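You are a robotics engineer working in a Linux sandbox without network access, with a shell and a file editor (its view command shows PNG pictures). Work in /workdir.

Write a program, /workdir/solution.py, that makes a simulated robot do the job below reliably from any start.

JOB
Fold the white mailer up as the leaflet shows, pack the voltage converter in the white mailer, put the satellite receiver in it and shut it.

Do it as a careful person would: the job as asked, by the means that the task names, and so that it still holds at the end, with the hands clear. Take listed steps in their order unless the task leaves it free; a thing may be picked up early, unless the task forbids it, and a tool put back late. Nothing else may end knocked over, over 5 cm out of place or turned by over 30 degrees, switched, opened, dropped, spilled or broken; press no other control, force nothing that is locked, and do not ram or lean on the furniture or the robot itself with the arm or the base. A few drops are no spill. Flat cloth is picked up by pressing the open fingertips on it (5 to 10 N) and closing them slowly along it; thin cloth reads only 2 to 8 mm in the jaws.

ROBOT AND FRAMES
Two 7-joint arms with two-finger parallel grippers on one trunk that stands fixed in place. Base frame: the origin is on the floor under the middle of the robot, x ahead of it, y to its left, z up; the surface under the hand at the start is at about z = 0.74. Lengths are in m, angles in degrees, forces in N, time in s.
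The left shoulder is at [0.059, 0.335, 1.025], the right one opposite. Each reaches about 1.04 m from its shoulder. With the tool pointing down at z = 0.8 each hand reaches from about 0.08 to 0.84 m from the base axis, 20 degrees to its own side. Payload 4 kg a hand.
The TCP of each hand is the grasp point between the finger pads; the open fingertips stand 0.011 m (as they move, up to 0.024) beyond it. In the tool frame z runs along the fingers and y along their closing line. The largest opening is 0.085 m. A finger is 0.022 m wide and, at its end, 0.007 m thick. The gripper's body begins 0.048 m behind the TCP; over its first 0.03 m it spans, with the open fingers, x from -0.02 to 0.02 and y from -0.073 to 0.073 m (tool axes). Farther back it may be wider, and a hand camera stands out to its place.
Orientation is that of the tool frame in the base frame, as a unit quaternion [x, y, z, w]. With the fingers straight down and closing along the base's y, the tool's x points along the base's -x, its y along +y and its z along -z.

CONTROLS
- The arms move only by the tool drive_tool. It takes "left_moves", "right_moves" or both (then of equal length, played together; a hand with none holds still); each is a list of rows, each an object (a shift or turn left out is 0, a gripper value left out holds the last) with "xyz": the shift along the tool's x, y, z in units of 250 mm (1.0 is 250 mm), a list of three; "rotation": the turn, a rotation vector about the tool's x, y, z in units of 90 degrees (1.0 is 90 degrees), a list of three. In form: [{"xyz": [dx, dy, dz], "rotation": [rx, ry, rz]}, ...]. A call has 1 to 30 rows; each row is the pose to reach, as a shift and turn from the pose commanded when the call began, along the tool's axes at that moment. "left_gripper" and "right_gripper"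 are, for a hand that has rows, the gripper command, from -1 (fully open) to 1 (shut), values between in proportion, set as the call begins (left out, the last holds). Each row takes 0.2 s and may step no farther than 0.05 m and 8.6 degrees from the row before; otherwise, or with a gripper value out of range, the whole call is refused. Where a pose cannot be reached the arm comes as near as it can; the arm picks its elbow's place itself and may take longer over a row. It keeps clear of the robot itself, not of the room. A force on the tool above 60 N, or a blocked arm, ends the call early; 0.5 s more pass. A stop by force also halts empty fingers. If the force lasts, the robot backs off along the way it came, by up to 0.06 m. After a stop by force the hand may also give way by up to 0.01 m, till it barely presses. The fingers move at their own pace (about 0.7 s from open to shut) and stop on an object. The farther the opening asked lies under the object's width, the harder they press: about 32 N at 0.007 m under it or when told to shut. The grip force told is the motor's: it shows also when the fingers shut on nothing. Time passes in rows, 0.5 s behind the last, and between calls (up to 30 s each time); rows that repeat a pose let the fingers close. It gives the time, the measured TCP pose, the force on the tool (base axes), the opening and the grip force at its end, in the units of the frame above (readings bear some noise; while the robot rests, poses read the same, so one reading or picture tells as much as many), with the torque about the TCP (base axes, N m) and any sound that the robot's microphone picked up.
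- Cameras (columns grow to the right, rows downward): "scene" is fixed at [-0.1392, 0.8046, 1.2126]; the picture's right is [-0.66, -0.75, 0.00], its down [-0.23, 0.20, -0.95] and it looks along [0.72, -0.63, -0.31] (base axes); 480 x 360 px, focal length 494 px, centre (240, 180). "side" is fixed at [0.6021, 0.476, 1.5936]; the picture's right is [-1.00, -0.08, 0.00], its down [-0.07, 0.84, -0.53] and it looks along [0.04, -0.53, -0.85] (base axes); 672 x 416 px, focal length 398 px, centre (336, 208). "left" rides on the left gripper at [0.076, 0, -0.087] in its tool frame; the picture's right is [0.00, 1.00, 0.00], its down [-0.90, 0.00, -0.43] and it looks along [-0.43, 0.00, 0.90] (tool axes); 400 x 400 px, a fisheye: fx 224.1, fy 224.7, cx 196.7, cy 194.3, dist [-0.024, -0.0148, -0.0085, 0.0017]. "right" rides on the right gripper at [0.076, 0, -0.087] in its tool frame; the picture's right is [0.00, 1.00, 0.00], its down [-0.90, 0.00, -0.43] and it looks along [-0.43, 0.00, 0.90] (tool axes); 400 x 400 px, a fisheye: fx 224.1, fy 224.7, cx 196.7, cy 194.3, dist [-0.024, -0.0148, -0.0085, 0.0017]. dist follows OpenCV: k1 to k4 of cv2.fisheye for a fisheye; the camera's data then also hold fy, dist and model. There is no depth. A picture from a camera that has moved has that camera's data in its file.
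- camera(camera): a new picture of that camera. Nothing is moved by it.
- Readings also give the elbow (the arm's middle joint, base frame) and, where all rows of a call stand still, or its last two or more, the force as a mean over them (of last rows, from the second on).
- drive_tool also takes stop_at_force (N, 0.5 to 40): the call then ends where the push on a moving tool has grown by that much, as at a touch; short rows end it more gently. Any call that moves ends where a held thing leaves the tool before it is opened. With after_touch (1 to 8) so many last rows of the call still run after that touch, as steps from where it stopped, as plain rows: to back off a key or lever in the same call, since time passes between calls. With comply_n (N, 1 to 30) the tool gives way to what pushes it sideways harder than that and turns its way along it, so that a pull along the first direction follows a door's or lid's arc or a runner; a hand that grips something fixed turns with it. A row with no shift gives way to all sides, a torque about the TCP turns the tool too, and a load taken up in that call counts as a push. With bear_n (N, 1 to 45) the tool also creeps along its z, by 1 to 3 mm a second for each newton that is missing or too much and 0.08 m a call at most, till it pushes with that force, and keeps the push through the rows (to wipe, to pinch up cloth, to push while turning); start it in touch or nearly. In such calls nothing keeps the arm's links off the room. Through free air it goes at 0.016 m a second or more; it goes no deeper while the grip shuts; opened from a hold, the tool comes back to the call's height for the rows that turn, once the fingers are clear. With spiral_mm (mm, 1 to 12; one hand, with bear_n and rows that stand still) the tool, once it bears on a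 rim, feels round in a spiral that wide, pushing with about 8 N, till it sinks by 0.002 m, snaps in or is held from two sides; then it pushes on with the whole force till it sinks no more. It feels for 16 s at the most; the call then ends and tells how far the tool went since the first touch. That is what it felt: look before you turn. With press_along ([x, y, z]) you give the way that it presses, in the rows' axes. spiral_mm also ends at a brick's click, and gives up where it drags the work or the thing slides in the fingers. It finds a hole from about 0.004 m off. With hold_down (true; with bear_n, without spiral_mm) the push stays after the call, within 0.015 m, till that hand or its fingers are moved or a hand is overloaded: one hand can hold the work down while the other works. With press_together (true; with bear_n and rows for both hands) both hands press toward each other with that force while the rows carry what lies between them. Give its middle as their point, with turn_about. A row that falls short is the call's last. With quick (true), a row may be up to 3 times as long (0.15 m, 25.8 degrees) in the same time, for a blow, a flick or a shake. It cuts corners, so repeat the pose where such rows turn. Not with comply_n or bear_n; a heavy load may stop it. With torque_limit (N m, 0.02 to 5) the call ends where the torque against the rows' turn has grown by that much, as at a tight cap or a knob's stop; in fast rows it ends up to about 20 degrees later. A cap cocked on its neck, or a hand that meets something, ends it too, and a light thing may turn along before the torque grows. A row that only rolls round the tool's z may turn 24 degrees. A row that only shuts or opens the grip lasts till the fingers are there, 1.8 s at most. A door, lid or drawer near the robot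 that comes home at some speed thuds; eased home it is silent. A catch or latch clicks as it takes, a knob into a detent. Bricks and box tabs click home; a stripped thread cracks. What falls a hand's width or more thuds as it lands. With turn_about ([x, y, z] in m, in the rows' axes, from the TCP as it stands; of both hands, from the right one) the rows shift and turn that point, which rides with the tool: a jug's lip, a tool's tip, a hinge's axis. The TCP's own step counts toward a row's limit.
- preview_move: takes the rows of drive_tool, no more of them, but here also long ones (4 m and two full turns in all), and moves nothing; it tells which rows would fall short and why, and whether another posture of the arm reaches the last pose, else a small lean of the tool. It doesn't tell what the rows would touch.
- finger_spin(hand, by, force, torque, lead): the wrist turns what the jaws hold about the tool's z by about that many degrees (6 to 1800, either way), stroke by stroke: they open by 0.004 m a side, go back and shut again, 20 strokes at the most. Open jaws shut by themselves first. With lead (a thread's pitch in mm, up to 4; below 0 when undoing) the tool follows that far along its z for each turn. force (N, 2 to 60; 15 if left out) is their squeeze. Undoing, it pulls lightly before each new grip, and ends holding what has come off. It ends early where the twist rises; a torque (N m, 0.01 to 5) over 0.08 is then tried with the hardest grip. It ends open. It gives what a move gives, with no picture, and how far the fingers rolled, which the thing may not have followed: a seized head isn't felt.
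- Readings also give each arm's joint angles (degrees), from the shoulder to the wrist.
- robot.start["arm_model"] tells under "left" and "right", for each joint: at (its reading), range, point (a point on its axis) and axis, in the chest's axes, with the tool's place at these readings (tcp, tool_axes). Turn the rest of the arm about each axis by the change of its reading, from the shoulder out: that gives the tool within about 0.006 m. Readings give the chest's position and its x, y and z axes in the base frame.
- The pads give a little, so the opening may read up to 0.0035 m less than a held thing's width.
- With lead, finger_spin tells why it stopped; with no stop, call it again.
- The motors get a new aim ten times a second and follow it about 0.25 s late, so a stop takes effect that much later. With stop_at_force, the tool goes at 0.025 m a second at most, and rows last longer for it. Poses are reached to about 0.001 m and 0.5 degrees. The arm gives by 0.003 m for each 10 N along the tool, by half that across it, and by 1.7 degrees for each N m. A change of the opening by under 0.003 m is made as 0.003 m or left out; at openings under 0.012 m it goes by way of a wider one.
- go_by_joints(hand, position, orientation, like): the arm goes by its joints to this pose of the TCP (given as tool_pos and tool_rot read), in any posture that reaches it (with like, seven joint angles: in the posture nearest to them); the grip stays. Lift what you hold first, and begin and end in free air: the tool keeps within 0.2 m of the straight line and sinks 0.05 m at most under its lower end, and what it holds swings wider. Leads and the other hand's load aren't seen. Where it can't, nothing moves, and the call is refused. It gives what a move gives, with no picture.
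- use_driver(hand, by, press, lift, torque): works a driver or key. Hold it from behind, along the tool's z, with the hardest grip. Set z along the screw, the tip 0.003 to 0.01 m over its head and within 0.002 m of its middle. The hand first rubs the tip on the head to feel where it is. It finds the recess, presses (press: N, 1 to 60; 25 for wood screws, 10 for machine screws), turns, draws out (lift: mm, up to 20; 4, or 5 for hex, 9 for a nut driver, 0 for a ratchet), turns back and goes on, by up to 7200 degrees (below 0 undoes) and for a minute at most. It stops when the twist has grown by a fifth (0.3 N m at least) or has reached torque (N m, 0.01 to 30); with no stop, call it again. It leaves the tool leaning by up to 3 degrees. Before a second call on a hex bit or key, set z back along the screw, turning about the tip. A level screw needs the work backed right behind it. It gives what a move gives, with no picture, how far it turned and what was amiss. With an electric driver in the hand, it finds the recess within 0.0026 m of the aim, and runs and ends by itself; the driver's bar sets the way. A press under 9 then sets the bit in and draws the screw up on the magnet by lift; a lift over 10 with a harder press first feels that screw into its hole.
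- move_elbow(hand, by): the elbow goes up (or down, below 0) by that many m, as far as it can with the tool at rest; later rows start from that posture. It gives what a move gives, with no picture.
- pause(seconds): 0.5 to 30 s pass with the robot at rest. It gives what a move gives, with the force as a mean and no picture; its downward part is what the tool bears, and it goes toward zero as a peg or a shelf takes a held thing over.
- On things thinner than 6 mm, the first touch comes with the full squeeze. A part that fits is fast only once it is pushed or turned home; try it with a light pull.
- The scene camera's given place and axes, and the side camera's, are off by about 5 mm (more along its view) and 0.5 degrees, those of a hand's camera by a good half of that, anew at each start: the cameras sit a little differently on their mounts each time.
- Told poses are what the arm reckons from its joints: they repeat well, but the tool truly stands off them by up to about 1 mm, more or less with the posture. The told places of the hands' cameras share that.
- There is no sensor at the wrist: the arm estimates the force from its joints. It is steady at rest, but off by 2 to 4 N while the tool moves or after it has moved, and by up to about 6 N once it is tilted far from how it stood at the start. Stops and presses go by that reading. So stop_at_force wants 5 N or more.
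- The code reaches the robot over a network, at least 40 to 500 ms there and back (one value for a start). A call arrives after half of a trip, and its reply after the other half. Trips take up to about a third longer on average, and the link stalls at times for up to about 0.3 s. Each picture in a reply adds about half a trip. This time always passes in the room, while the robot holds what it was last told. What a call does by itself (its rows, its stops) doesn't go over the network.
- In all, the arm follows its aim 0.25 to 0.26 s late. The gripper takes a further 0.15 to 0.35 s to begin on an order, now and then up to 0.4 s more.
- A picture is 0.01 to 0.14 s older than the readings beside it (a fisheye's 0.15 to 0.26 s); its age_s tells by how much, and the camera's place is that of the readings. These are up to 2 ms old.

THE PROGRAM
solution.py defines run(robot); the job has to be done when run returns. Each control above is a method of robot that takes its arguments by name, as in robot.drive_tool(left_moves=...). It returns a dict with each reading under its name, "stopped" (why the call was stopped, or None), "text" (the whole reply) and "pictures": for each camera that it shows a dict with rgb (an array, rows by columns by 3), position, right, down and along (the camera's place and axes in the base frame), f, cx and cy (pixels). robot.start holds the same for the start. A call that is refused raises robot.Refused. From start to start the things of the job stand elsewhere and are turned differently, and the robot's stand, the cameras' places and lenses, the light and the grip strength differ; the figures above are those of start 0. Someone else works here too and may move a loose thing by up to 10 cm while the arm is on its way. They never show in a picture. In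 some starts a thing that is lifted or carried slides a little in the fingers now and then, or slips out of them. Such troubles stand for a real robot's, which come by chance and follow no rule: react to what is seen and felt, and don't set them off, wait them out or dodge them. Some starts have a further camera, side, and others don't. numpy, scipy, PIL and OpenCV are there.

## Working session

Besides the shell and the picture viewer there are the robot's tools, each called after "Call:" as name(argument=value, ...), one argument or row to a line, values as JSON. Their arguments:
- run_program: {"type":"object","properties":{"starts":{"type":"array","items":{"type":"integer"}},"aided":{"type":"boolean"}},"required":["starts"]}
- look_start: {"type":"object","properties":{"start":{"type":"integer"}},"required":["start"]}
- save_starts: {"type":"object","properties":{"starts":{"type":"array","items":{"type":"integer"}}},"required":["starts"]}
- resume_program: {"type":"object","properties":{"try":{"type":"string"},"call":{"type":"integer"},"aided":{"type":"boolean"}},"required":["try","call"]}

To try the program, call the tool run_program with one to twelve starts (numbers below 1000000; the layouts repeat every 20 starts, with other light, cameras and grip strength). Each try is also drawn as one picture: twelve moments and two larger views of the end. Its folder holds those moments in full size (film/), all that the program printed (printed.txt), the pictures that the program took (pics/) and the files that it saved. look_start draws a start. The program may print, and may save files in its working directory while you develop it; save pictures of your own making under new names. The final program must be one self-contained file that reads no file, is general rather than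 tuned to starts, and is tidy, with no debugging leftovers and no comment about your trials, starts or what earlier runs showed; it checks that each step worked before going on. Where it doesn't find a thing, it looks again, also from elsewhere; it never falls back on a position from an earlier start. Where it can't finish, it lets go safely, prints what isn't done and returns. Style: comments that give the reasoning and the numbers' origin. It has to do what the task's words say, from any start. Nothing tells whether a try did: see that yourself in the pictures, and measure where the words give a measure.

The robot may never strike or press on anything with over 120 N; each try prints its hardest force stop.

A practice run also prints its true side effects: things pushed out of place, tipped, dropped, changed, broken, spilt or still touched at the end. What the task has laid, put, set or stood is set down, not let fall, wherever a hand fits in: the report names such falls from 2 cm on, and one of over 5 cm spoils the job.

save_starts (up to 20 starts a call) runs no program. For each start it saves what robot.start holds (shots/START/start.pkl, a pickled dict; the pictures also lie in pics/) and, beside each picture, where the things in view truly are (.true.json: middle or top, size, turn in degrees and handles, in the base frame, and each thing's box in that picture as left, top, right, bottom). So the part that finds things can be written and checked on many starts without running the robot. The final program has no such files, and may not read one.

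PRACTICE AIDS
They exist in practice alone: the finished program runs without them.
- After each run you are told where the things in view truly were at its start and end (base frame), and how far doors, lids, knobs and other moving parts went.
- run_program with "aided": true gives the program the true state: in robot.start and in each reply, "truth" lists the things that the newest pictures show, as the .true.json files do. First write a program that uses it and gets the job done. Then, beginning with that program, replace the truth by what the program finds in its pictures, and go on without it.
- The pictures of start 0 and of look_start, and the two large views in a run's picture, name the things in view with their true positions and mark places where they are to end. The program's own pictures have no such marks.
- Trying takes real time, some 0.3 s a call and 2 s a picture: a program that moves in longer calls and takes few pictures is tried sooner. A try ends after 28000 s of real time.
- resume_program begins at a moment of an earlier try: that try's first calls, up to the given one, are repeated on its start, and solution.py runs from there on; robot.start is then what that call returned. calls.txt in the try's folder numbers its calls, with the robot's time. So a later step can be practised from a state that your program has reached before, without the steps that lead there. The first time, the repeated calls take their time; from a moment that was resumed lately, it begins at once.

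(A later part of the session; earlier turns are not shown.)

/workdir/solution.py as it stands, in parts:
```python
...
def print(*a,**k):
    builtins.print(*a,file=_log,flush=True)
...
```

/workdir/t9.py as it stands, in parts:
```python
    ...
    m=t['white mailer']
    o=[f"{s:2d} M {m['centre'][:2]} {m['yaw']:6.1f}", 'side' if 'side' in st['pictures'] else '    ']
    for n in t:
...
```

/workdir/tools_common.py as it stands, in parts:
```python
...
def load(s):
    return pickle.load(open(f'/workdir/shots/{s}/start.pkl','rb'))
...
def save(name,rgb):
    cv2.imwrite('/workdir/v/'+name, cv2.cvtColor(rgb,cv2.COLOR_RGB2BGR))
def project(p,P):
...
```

View /workdir/runs/062_start4/film.png

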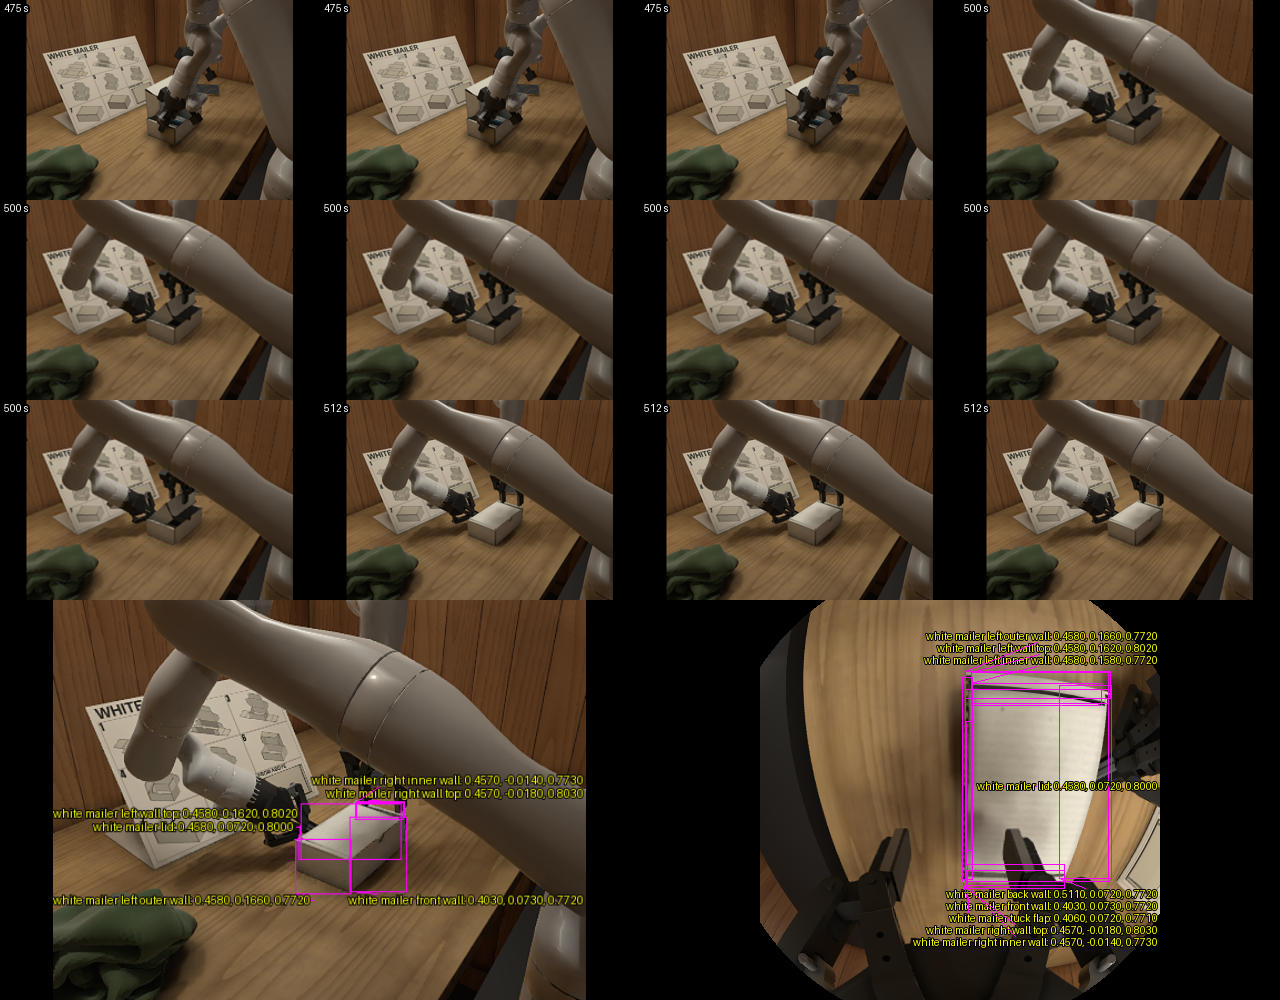

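View /workdir/shots/4/pics/000_left.png

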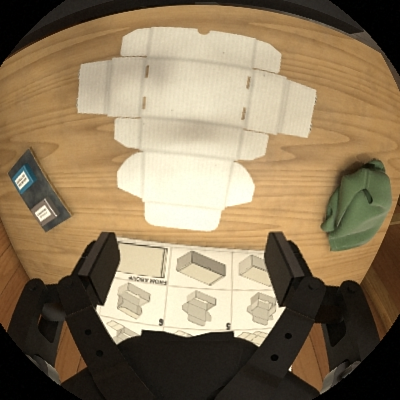

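```bash
cd /workdir && cat > t16.py <<'E'
from tools_common import *
ims=[]
xs=np.arange(1.0,0.1,-0.0035); ys=np.arange(0.6,-0.52,-0.0035)
X,Y=np.meshgrid(xs,ys,indexing='ij'); P=np.stack([X,Y,np.full_like(X,0.74)],-1)
for s in range(20):
    st=load(s); acc=np.zeros(X.shape+(3,),np.uint8); best=np.full(X.shape,9.0)
    for c in ('left','right'):
        p=st['pictures'][c]; uv=project(p,P).astype(np.float32)
        im=cv2.remap(p['rgb'],uv[...,0],uv[...,1],cv2.INTER_LINEAR)
        d=np.hypot(uv[...,0]-200,uv[...,1]-140)/200+(uv[...,1]>235)*1
        m=d<best; acc[m]=im[m]; best[m]=d[m]
    for x in (0.3,0.4,0.5,0.6,0.7,0.8):
        r=int((1.0-x)/0.0035); cv2.line(acc,(0,r),(8,r),(255,0,0),1)
    def px(x,y): return (int((0.6-y)/0.0035),int((1.0-x)/0.0035))
    cv2.rectangle(acc,px(0.53,0.31),px(0.41,-0.17),(0,0,255),1)
    cv2.putText(acc,str(s),(5,20),0,0.7,(255,255,0),2); ims.append(acc)
save('layouts.png',np.vstack([np.hstack(ims[i:i+5]) for i in range(0,20,5)]))
E
python t16.py
```

```text
(no output)
```

View /workdir/v/layouts.png

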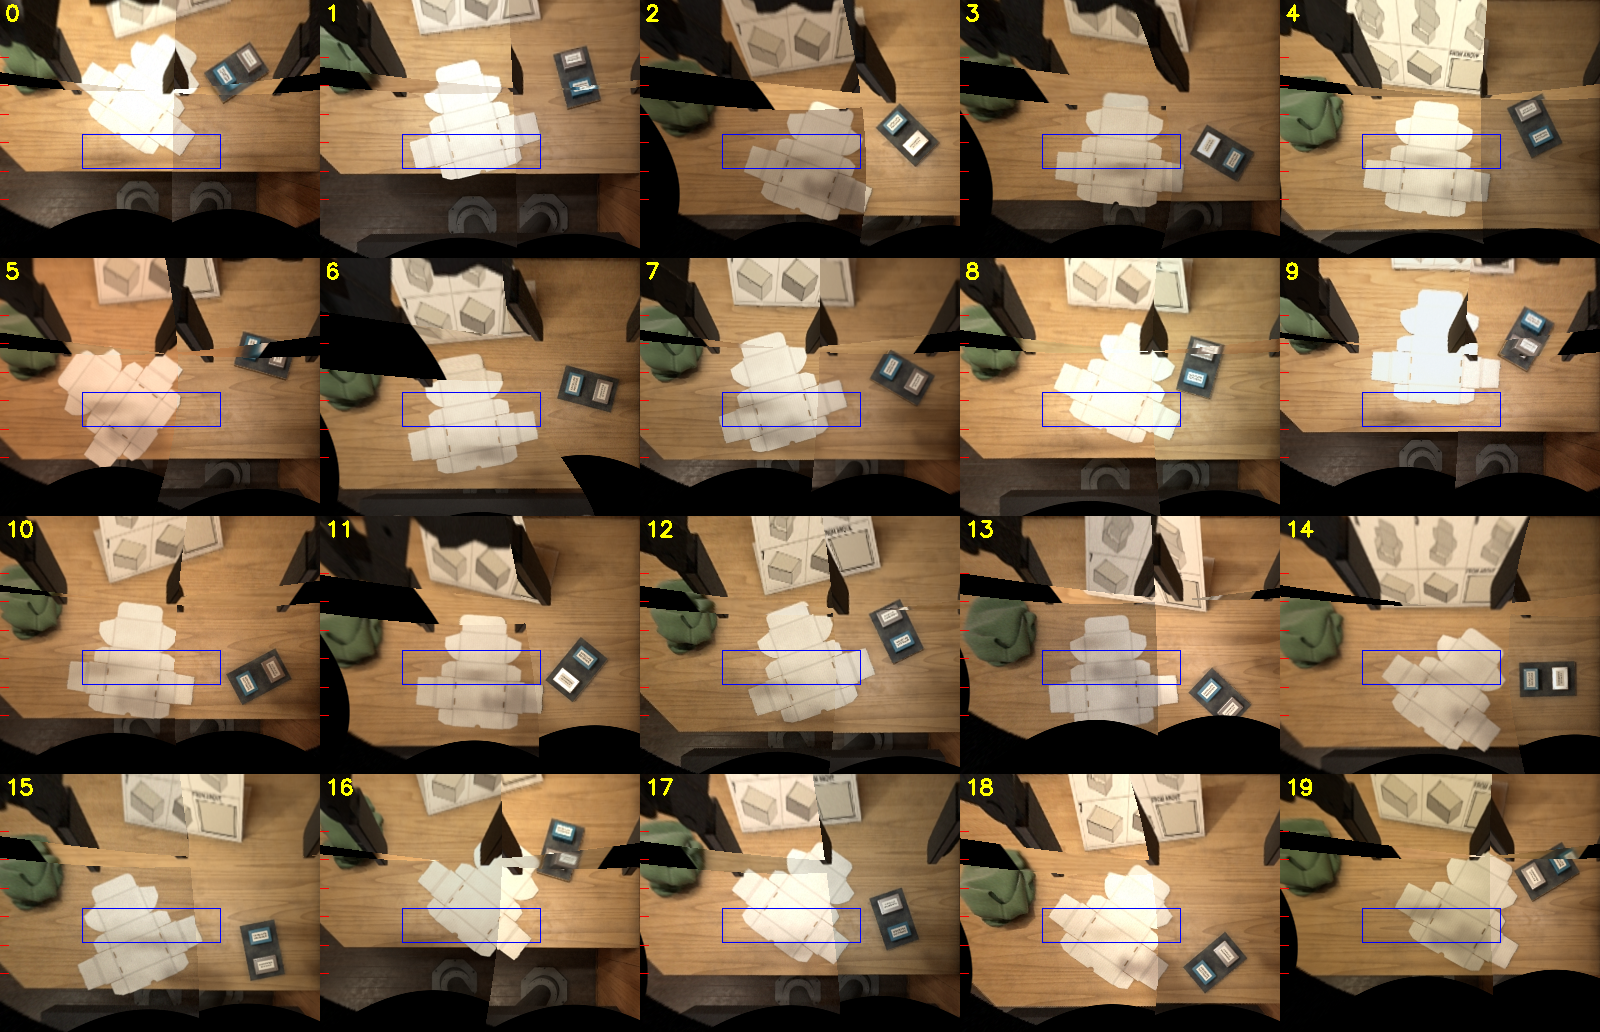

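```bash
cd /workdir && for r in runs/0[3-5]*; do echo "$r $(head -1 $r/calls.txt | cut -c1-60) n=$(wc -l < $r/calls.txt) $(grep -c . $r/log.txt)"; done; head -3 runs/056_start4/printed.txt; for r in 032 056 057 058 059; do echo "== $r"; awk '/^def run\(/{p=1} p' runs/${r}_start4/solution.py; done
```

```text
runs/030_start4 1 2.8 s drive_tool n=43 31
runs/031_start4 1 2.8 s drive_tool n=49 21
runs/032_start4 1 2.8 s drive_tool n=64 19
runs/033_start4 1 2.8 s drive_tool n=77 17
runs/034_start4 1 2.8 s drive_tool n=81 15
runs/035_start4 1 2.8 s drive_tool n=82 16
runs/036_start4 1 2.8 s drive_tool n=85 6
runs/037_start4 1 2.8 s drive_tool n=94 13
runs/038_start4 1 2.8 s drive_tool n=85 11
runs/039_start4 1 2.8 s drive_tool n=93 2
runs/040_start4 1 2.8 s drive_tool n=95 6
runs/041_start4 1 2.8 s drive_tool n=63 7
runs/042_start4 1 2.8 s drive_tool n=76 20
runs/043_start4 1 2.8 s drive_tool n=78 13
runs/044_start4 1 2.8 s drive_tool n=95 14
runs/045_start4 1 2.8 s drive_tool n=88 36
runs/046_start4 1 2.8 s drive_tool n=92 18
runs/047_start4 1 2.8 s drive_tool n=98 26
runs/048_start4 1 2.8 s drive_tool n=71 9
runs/049_start4 1 2.8 s drive_tool n=80 25
runs/050_start4 1 2.8 s drive_tool n=78 21
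runs/051_start4 1 2.8 s drive_tool n=92 15
runs/052_start4 1 2.8 s drive_tool n=100 17
runs/053_start4 1 2.8 s drive_tool n=107 13
runs/054_start4 1 2.8 s drive_tool n=141 35
runs/055_start4 1 2.8 s drive_tool n=132 13
runs/056_start4 1 2.8 s drive_tool n=146 35
runs/057_start4 1 2.8 s drive_tool n=170 22
runs/058_start4 1 2.8 s drive_tool n=214 60
runs/059_start4 1 2.8 s drive_tool n=239 21
== 032
def run(robot):
    A=Arms(robot); B=finebox(robot.start['truth'])
    ear(A,B,'left',1); ear(A,B,'left',-1)
    print(drift(A,B))
    rise(A,'right',0.09)
    travel(A,right=mp(B,'right',[0.2,0,0.1],tool('front',0),(0,0,0.024)))
    right_up(A,B,'left')
    print(drift(A,B))
    A.cam('scene'); A.cam('left'); A.cam('right')
== 056
def run(robot):
    A=Arms(robot); B=Box(0.4610,0.0705,-90.06)
    h='right'; tip=(0,0,0.024)
    rise(A,h,-0.008); rep(A,B,h,f'press {drift(A,B)}',tip)
    B=finebox(A.last['truth'])
    side_up(A,B,'left'); print(drift(A,B))
    side_in(A,B,'left'); print(drift(A,B),wallang(A,B))
    side_click(A,B,'left'); print(drift(A,B))
== 057
def run(robot):
    A=Arms(robot); B=Box(0.465,0.072,-91)
    rise(A,'right',0.001)
    A.move(right=[A.cmd['right']]*2,grip={'right':0.025})
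    rise(A,'right',0.09)
    unclick(A,B,'left')
    travel(A,left=mp(B,'left',[0.2,-0.03,0.2],tool('front',0,10),(0,0,0.024)))
    B=finebox(A.last['truth']); print(B.o,B.yaw)
    pack(A,B,dict(centre=[0.596,-0.269],yaw=116,size=[0.074,0.052]),-0.037,13)
    pack(A,B,dict(centre=[0.512,-0.311],yaw=116,size=[0.070,0.048]),0.036,-12)
    A.cam('right')
== 058
def run(robot):
    A=Arms(robot); B=Box(0.465,0.072,-91)
    rise(A,'right',0.001)
    A.move(right=[A.cmd['right']]*2,grip={'right':0.025})
    rise(A,'right',0.09)
    unclick(A,B,'left')
    travel(A,left=mp(B,'left',[0.2,-0.03,0.2],tool('front',0,10),(0,0,0.024)))
    B=finebox(A.last['truth']); print(B.o,B.yaw)
    pack(A,B,dict(centre=[0.596,-0.269],yaw=116,size=[0.074,0.052]),-0.037,13)
    pack(A,B,dict(centre=[0.512,-0.311],yaw=116,size=[0.070,0.048]),0.036,-12)
    travel(A,right=key(B,'right',(190,-30,150,25,10)))
    pinch(A,B,'left'); wing(A,B,'right'); unpinch(A,B,'left')
    travel(A,left=key(B,'left',(190,-30,150,25,10)))
    pinch(A,B,'right'); wing(A,B,'left')
== 059
def run(robot):
    A=Arms(robot); B=Box(0.4645,0.0715,-90.3)
    rise(A,'right',0.003)
    unpinch(A,B,'right')
    print(A.last['right_elbow'],A.last['time_s'])
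    A.last=robot.move_elbow(hand='right',by=0.15); print(A.last['right_elbow'],A.last['time_s'],A.last['right_joint angles']); A.sync('right')
    travel(A,right=key(B,'right',(150,-30,150,10,10))); print(A.last['right_elbow'])
    A.last=robot.move_elbow(hand='right',by=0.15); print(A.last['right_elbow'],A.last['time_s'],A.last['right_joint angles']); A.sync('right')
    pinch(A,B,'left')
    h='right'; K=WING; go=lambda P,**k:A.move(**{h:[key(B,h,q) for q in P]},**k)
    travel(A,**{h:key(B,h,K[0])},grip={h:0}); print(A.last['right_elbow'])
    go(K[1:3],step=0.03); print(A.last['right_elbow'])
    go(K[3:9],step=0.01); rep(A,B,h,'120')
    go(K[7:5:-1],step=0.02); go([K[4]]); rep(A,B,h,'free')
    go(K[5:9],step=0.01); rep(A,B,h,'120')
    A.last=robot.pause(seconds=10); rep(A,B,h,'held')
    go(K[7:5:-1],step=0.02); go([K[4]]); rep(A,B,h,'free')
    go(K[5:10],step=0.01); rep(A,B,h,'145')
    go(K[8:4:-1],step=0.02); rep(A,B,h,'free')
    go(K[6:11],step=0.01); rep(A,B,h,'160')
    go(K[9:4:-1],step=0.02); rep(A,B,h,'free')
    go([(130,0,150,20,10),(100,0,240,10,15)],step=0.03); rep(A,B,h,f'free {drift(A,B)}')
```

```bash
cd /workdir && python - <<'E'
import glob,re
runs={int(r[5:8]):r for r in sorted(glob.glob('runs/*_start4'))}
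calls={k:open(r+'/calls.txt').read().split('\n') for k,r in runs.items()}
def common(a,b):
    n=0
    for x,y in zip(calls[a],calls[b]):
        if x!=y: break
        n+=1
    return n
k=56
while True:
    c=[(common(k,j),-j) for j in runs if j<k]
    n,j=max(c); print(k,'from',-j,'at',n)
    if n<3: break
    k=-j
E
for r in 025 026 027 028 029 030 031 051 052 053 054 055; do echo "== $r"; awk '/^def run\(/{p=1} p' runs/${r}_start*/solution.py | cut -c1-220; done
```

```text
56 from 54 at 113
54 from 53 at 106
53 from 52 at 95
52 from 46 at 84
46 from 45 at 81
45 from 35 at 78
35 from 33 at 60
33 from 32 at 54
32 from 31 at 43
31 from 30 at 25
30 from 27 at 3
27 from 24 at 1
== 025
def run(robot):
    A=Arms(robot); B=truebox(robot.start['truth']); normal(A)
    travel(A,right=mp(B,'right',[0.04,-0.12,0.08],tool('in',fwd=3),(0,-0.0425,0.011)),left=mp(B,'left',[0.08,0.03,0.08],tool('front',35),(0,0,0.024)),grip={'left':0})
    hold_floor(A,B,'left',0.06,0.03)
    front_wall(A,B,'right')
    rise(A,'left',0.03)
    hold_floor(A,B,'left',0.078,-0.036,fwd=8)
    back_wall(A,B,'right')
    rise(A,'left',0.03)
    hold_floor(A,B,'left',0.06,0.0)
    ear(A,B,'right',1,62); ear(A,B,'right',-1,66)
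    A.cam('scene')
== 026
def run(robot):
    A=Arms(robot); B=finebox(robot.start['truth']); normal(A); h='right'
    travel(A,right=mp(B,'right',[0.04,-0.12,0.08],tool('in',fwd=3),(0,-0.0425,0.011)),left=mp(B,'left',[0.08,0.03,0.08],tool('front',35),(0,0,0.024)),grip={'left':0})
    for hu,u,push in ((0.06,0.04,0.0055),(0.06,0.04,0.0035),(0.02,0.03,0.0055)):
        hold_floor(A,B,'left',hu,0.03,n=45); B=finebox(A.last['truth']); print('---',hu,u,push)
        L=0.0605; e=-0.1145; w=.085; z=-0.0012
        R=tool('in',fwd=3); tip=(0.0,-w/2,tip_z(w))
        def T(v,z): return mp(B,h,[u,v,z],R,tip)
        def lift(b,d=0.0): return T(e+push*cosd(b)+L-L*cosd(b),(L-push*0.5)*sind(b)-d)
        go=lambda P,**k:A.move(**{h:P},**k)
        go([T(e-0.006,0.02),T(e-0.006,0.008),T(e-0.005,0.003),T(e-0.005,z),T(e-0.005,z)]+[T(e+x,z) for x in list(np.arange(-0.003,push,0.002))+[push]]); rep(A,B,h,'push '+drift(A,B),tip)
        for b in ([0,0,0,0],[0,0.5],[1,2],[3,4],[5,6,7,8]):
            go([lift(x) for x in b]); rep(A,B,h,f'rise {b[-1]} '+drift(A,B),tip)
        go([lift(4),lift(1),T(e-0.008,0.003),T(e-0.008,0.02)],step=0.01); rep(A,B,h,'off '+drift(A,B),tip)
        rise(A,'left',0.03)
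== 027
def run(robot):
    A=Arms(robot); B=finebox(robot.start['truth']); normal(A)
    travel(A,right=mp(B,'right',[0.03,-0.12,0.08],tool('in',fwd=3),(0,-0.0425,0.011)),left=mp(B,'left',[0.04,0.03,0.08],tool('front',35),(0,0,0.024)),grip={'left':0})
    hold_floor(A,B,'left',0.025,0.03)
    front_wall(A,B,'right')
    rise(A,'left',0.03)
    hold_floor(A,B,'left',0.02,-0.025)
    back_wall(A,B,'right',100)
    rise(A,'left',0.03)
    hold_floor(A,B,'left',0.19,-0.01,out=20)
    back_wall(A,B,'right',146,48)
    print(drift(A,B))
    ear(A,B,'right',1,66); ear(A,B,'right',-1,68)
    print(drift(A,B))
    right_up(A,B,'right')
    print(drift(A,B))
    A.cam('scene')
== 028
def run(robot):
    A=Arms(robot); B=finebox(robot.start['truth']); normal(A); h='right'
    travel(A,right=mp(B,'right',[0.03,-0.12,0.08],tool('in',fwd=3),(0,-0.0425,0.011)),left=mp(B,'left',[0.04,0.03,0.08],tool('front',35),(0,0,0.024)),grip={'left':0})
    hold_floor(A,B,'left',0.025,0.03)
    L=0.0605; w=.085; n=np.array([0,-1.,0]); Z=np.array([0,0,1.]); E=np.array([0.03,-0.1145,0]); push=0.0045
    for lean,groups in ((3,([1,2,3],[4,5,6],[7,8,9],[10,11,12],[14,16],[18,20],[22,24,26],[28,30,34])),(6,([1,2,3,4,5,6],[7,8,9,10,11,12],[14,16,18,20])),(1,([1,2,3,4,5,6],[7,8,9,10,11,12],[14,16,18,20]))):
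        R=tool('in',fwd=lean); tip=(0.0,-w/2,tip_z(w)); print('lean',lean)
        go=lambda P,**k:A.move(**{h:[mp(B,h,q,R,tip) for q in P]},**k)
        z=-0.0012*Z
        go([E+0.02*n+0.03*Z,E-0.01*n+0.03*Z,E-0.012*n+0.002*Z,E-0.012*n+0.03*Z,E+0.02*n+0.03*Z],step=0.015)
        go([E+0.007*n+0.02*Z,E+0.007*n+0.008*Z,E+0.006*n+0.003*Z,E+0.006*n+z,E+0.006*n+z]+[E-x*n+z for x in (-0.004,-0.002,0,0.002,push)]+[E-push*n]); rep(A,B,h,'push',tip)
        E0=E-push*n; r=L-push*0.7
        def arc(b): return E0-n*r*(1-cosd(b))+Z*r*sind(b)
        for g in groups:
            go([arc(np.degrees(np.arcsin(x/1000/r))) for x in g]); a=ang(A,'front wall') or 0
            q=where(A,B,h,tip); d=q-[0,-0.054,0.0015]
            rep(A,B,h,f'{g[-1]} panel r={(-d[1]*cosd(a)+d[2]*sind(a))*1000:.1f} n={(d[1]*sind(a)+d[2]*cosd(a))*1000:.1f}',tip)
        go([arc(10),arc(10)+0.02*n],step=0.01)
== 029
def run(robot):
    A=Arms(robot); B=finebox(robot.start['truth']); normal(A); h='right'
    travel(A,right=mp(B,'right',[0.03,-0.12,0.08],tool('in',fwd=3),(0,-0.0425,0.011)),left=mp(B,'left',[0.04,0.03,0.08],tool('front',35),(0,0,0.024)),grip={'left':0})
    hold_floor(A,B,'left',0.025,0.03)
    L=0.0605; w=.085; n=np.array([0,-1.,0]); Z=np.array([0,0,1.]); E=np.array([0.03,-0.1145,0])
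    R=tool('in',fwd=3); tip=(0.0,-w/2,tip_z(w))
    go=lambda P,**k:A.move(**{h:[mp(B,h,q,R,tip) for q in P]},**k)
    z=-0.0012*Z
    G=([1,2,3,4,5,6,7,8,9],[10,11,12,14],[16,18,20,22],[24,26,28,30,32,34])
    for push,groups in ((0.0045,([1,2,3,4,5,6,7,8],)),(0.0045,G),(0.007,G)):
        print('push',push)
        if push>0.006: go([E+0.02*n+0.05*Z,E-0.012*n+0.05*Z,E-0.012*n+0.02*Z,E-0.008*n+0.002*Z,E-0.012*n+0.03*Z,E+0.02*n+0.03*Z],step=0.015); rep(A,B,h,'flat',tip)
        go([E+0.007*n+0.008*Z,E+0.006*n+0.003*Z,E+0.006*n+z,E+0.006*n+z]+[E-x*n+z for x in (-0.004,-0.002,0,0.002,push)]+[E-push*n]); rep(A,B,h,'push',tip)
        E0=E-push*n; r=L-push*0.7
        def arc(b): return E0-n*r*(1-cosd(b))+Z*r*sind(b)
        for g in groups:
            go([arc(np.degrees(np.arcsin(x/1000/r))) for x in g]); a=ang(A,'front wall') or 0
            q=where(A,B,h,tip); d=q-[0,-0.054,0.0015]
            rep(A,B,h,f'{g[-1]} panel r={(-d[1]*cosd(a)+d[2]*sind(a))*1000:.1f} n={(d[1]*sind(a)+d[2]*cosd(a))*1000:.1f}',tip)
        b=np.degrees(np.arcsin(g[-1]/1000/r))
        go([arc(b*.7),arc(b*.5),arc(b*.5)+0.004*n,arc(b*.5)+0.015*n],step=0.01); rep(A,B,h,'off',tip)
== 030
def run(robot):
    A=Arms(robot); B=finebox(robot.start['truth']); normal(A)
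    travel(A,right=mp(B,'right',[0.03,-0.12,0.08],tool('in',fwd=3),(0,-0.0425,0.011)),left=mp(B,'left',[0.04,0.03,0.08],tool('front',35),(0,0,0.024)),grip={'left':0})
    hold_floor(A,B,'left',0.025,0.03)
    front_wall(A,B,'right')
    rise(A,'left',0.03)
    hold_floor(A,B,'left',0.02,-0.025)
    back_wall(A,B,'right',100)
    rise(A,'left',0.03)
    hold_floor(A,B,'left',0.19,-0.01,out=20)
    back_wall(A,B,'right',146,48)
    print(drift(A,B))
    ear(A,B,'right',1,66); ear(A,B,'right',-1,68)
    print(drift(A,B))
    right_up(A,B,'right')
    print(drift(A,B))
    A.cam('scene')
== 031
def run(robot):
    A=Arms(robot); B=finebox(robot.start['truth'])
    rise(A,'left',0.09)
    travel(A,left=mp(B,'left',[0.03,0.0,0.08],tool('front',35),(0,0,0.024)))
    hold_floor(A,B,'left',0.02,0.0)
    ear(A,B,'right',1); ear(A,B,'right',-1)
    print(drift(A,B))
    rise(A,'left',0.02)
    travel(A,left=mp(B,'left',[0.1,-0.02,0.11],tool('front',25),(0,0,0.024)),right=mp(B,'right',[0.04,0,0.09],tool('front',10),(0,0,0.024)))
    hold_floor(A,B,'right',0.04,0.0,out=10)
    ear(A,B,'left',1); ear(A,B,'left',-1)
    print(drift(A,B))
    rise(A,'right',0.09)
    travel(A,right=mp(B,'right',[0.2,0,0.1],tool('front',0),(0,0,0.024)))
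    right_up(A,B,'left')
    print(drift(A,B))
    A.cam('scene'); A.cam('left'); A.cam('right')
== 051
def run(robot):
    A=Arms(robot); B=finebox(robot.start['truth'])
    h='right'; tip=(0,0,0.024)
    T=lambda v,z,f,u=90.5,o=0:mp(B,h,[u/1000,v/1000,z/1000],tool('front',o,f),tip)
    go=lambda P,**k:A.move(**{h:[T(*q) for q in P]},**k)
    g='left'; w=0.02
    def H(z,v,f=10,u=0.09): return mp(B,g,[u,v,z],tool('in',fwd=f),(0,0,tip_z(w)))
    go([(0,20,8),(10,24,20),(25,30,35),(35,32,45)],grip={h:0.016},step=0.008,turn=4); rep(A,B,h,'lean',tip); sounds(A)
    for z,v in ((0.049,0.004),(0.048,0.007),(0.047,0.007)):
        A.move(left=[H(z,v)]*2); rep(A,B,g,f'h{z} {v}',(0,0,tip_z(w))); sounds(A)
        A.cam('right'); print(angles(A.truth))
    go([(37,28,45)]*3,grip={h:0.0103}); rep(A,B,h,f'w={A.last[h+"_grip_width"]}',tip); sounds(A)
    for z in (22,17,12,7):
        go([(37,z,45)],step=0.003); rep(A,B,h,f'z{z}',tip); sounds(A)
    go([(37,24,45)],step=0.005); rep(A,B,h,f'z24',tip); sounds(A)
    go([(37,24,45)]*3,grip={h:0.06}); rep(A,B,h,'open',tip); sounds(A)
    A.cam('left')
    print(drift(A,B))
== 052
def run(robot):
    A=Arms(robot); B=finebox(robot.start['truth']); print(B.o,B.yaw)
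    h='right'; tip=(0,0,0.024)
    rise(A,h,0.021); rep(A,B,h,'unload',tip)
    A.move(right=[A.cmd[h]]*3,grip={h:0.016}); A.sync(h); rep(A,B,h,'open',tip)
    B=finebox(A.last['truth']); print(B.o,B.yaw)
    T=lambda v,z,f,u=90.3,o=0:mp(B,h,[u/1000,v/1000,z/1000],tool('front',o,f),tip)
    go=lambda P,**k:A.move(**{h:[T(*q) for q in P]},**k)
    go([(37,27,45)]*4,grip={h:0}); rep(A,B,h,f'w={A.last[h+"_grip_width"]}',tip); sounds(A)
    go([(37,12,45)],step=0.003); rep(A,B,h,f'z12',tip); sounds(A)
    go([(37,12,45)]*3,grip={h:0.0105}); rep(A,B,h,f'w={A.last[h+"_grip_width"]}',tip); sounds(A)
    g='left'; w=0.02
    def H(z,f=10,u=0.088): return mp(B,g,[u,0.005,z],tool('in',fwd=f),(0,0,tip_z(w)))
    A.move(left=[H(0.07)]*3,grip={g:w})
    for z in (0.052,0.050,0.048,0.046,0.044,0.042):
        A.move(left=[H(z)],step=0.004); rep(A,B,g,f'h{z} {wallang(A,B)}',(0,0,tip_z(w))); sounds(A)
    go([(37,7,45)],step=0.003); rep(A,B,h,f'z7',tip); sounds(A)
    go([(37,26,45)],step=0.005); rep(A,B,h,f'z26',tip); sounds(A)
    go([(37,26,45)]*3,grip={h:0.06}); rep(A,B,h,'open',tip); sounds(A)
    A.cam('left')
    print(drift(A,B))
== 053
def run(robot):
    A=Arms(robot); B=Box(0.3692,0.0882,-97.38)
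    h='right'; tip=(0,0,0.024)
    rise(A,h,0.016); rep(A,B,h,'unload',tip)
    T=lambda v,z,f,u=90.3,o=0:mp(B,h,[u/1000,v/1000,z/1000],tool('front',o,f),tip)
    go=lambda P,**k:A.move(**{h:[T(*q) for q in P]},**k)
    go([(37,24,45)]*4,grip={h:0}); rep(A,B,h,f'w={A.last[h+"_grip_width"]}',tip); sounds(A)
    for z in (16,12,9,6,4,2):
        go([(37,z,45)],step=0.003); rep(A,B,h,f'z{z} w={A.last[h+"_grip_width"]} {wallang(A,B)}',tip); sounds(A)
        if A.force(h)[2]>48: break
    go([(37,z,45)]*10); rep(A,B,h,f'wait',tip); sounds(A)
    go([(37,22,45)],step=0.005); rep(A,B,h,f'z22',tip); sounds(A)
    go([(37,26,45)]*3,grip={h:0.06}); rep(A,B,h,'open',tip); sounds(A)
    A.cam('left')
    print(drift(A,B))
== 054
def run(robot):
    A=Arms(robot); B=Box(0.3692,0.0882,-97.38)
    h='right'; tip=(0,0,0.024)
    rise(A,'left',0.07); rep(A,B,h,f'left off {wallang(A,B)}',tip)
    rise(A,'left',0.04)
    B=finebox(A.last['truth']); print(B.o,B.yaw)
    T=lambda v,z,f,u=90.3,o=0:mp(B,h,[u/1000,v/1000,z/1000],tool('front',o,f),tip)
    go=lambda P,**k:A.move(**{h:[T(*q) for q in P]},**k)
    travel(A,left=mp(B,'left',[0.226,0,0.14],tool('front',1),tip),grip={'left':0})
    go([(35,36,45),(25,36,35),(10,34,20),(0,30,10)],grip={h:0.025},step=0.012); rep(A,B,h,f'up {wallang(A,B)}',tip)
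    go([(0,30,10)]*4,grip={h:0}); rep(A,B,h,f'pinch w={A.last[h+"_grip_width"]} {wallang(A,B)}',tip)
    N=Box(0.46,0.07,-90)
    slide(A,B,N,h,[0.0903,0,0.030],tool('front',0,10),tip); B=N; rep(A,B,h,f'slid {drift(A,B)}',tip)
    go([(0,27,10)],step=0.003); rep(A,B,h,f'press {drift(A,B)}',tip)
    B=finebox(A.last['truth'])
    side_up(A,B,'left'); print(drift(A,B))
    side_in(A,B,'left'); print(drift(A,B),wallang(A,B))
    side_click(A,B,'left'); print(drift(A,B))
== 055
def run(robot):
    A=Arms(robot); B=finebox(A.last['truth']) if 0 else Box(0.4610,0.0705,-90.06)
    h='left'; tip=(0,0.0076,0.024)
    go=lambda P,**k:A.move(**{h:[K(B,h,*q) for q in P]},**k)
    arc=lambda a:(93.4+np.interp(a,[6,20],[121,115])*cosd(a),119*sind(a)-9,1,min(8,a/7),0)
    rep(A,B,h,'start',tip)
    go([(228,3,1,0,0)]); rep(A,B,h,'228',tip)
    for a in list(range(6,31,3))+[35,40]:
        go([arc(a)]); rep(A,B,h,f'{a} {drift(A,B)}',tip)
```

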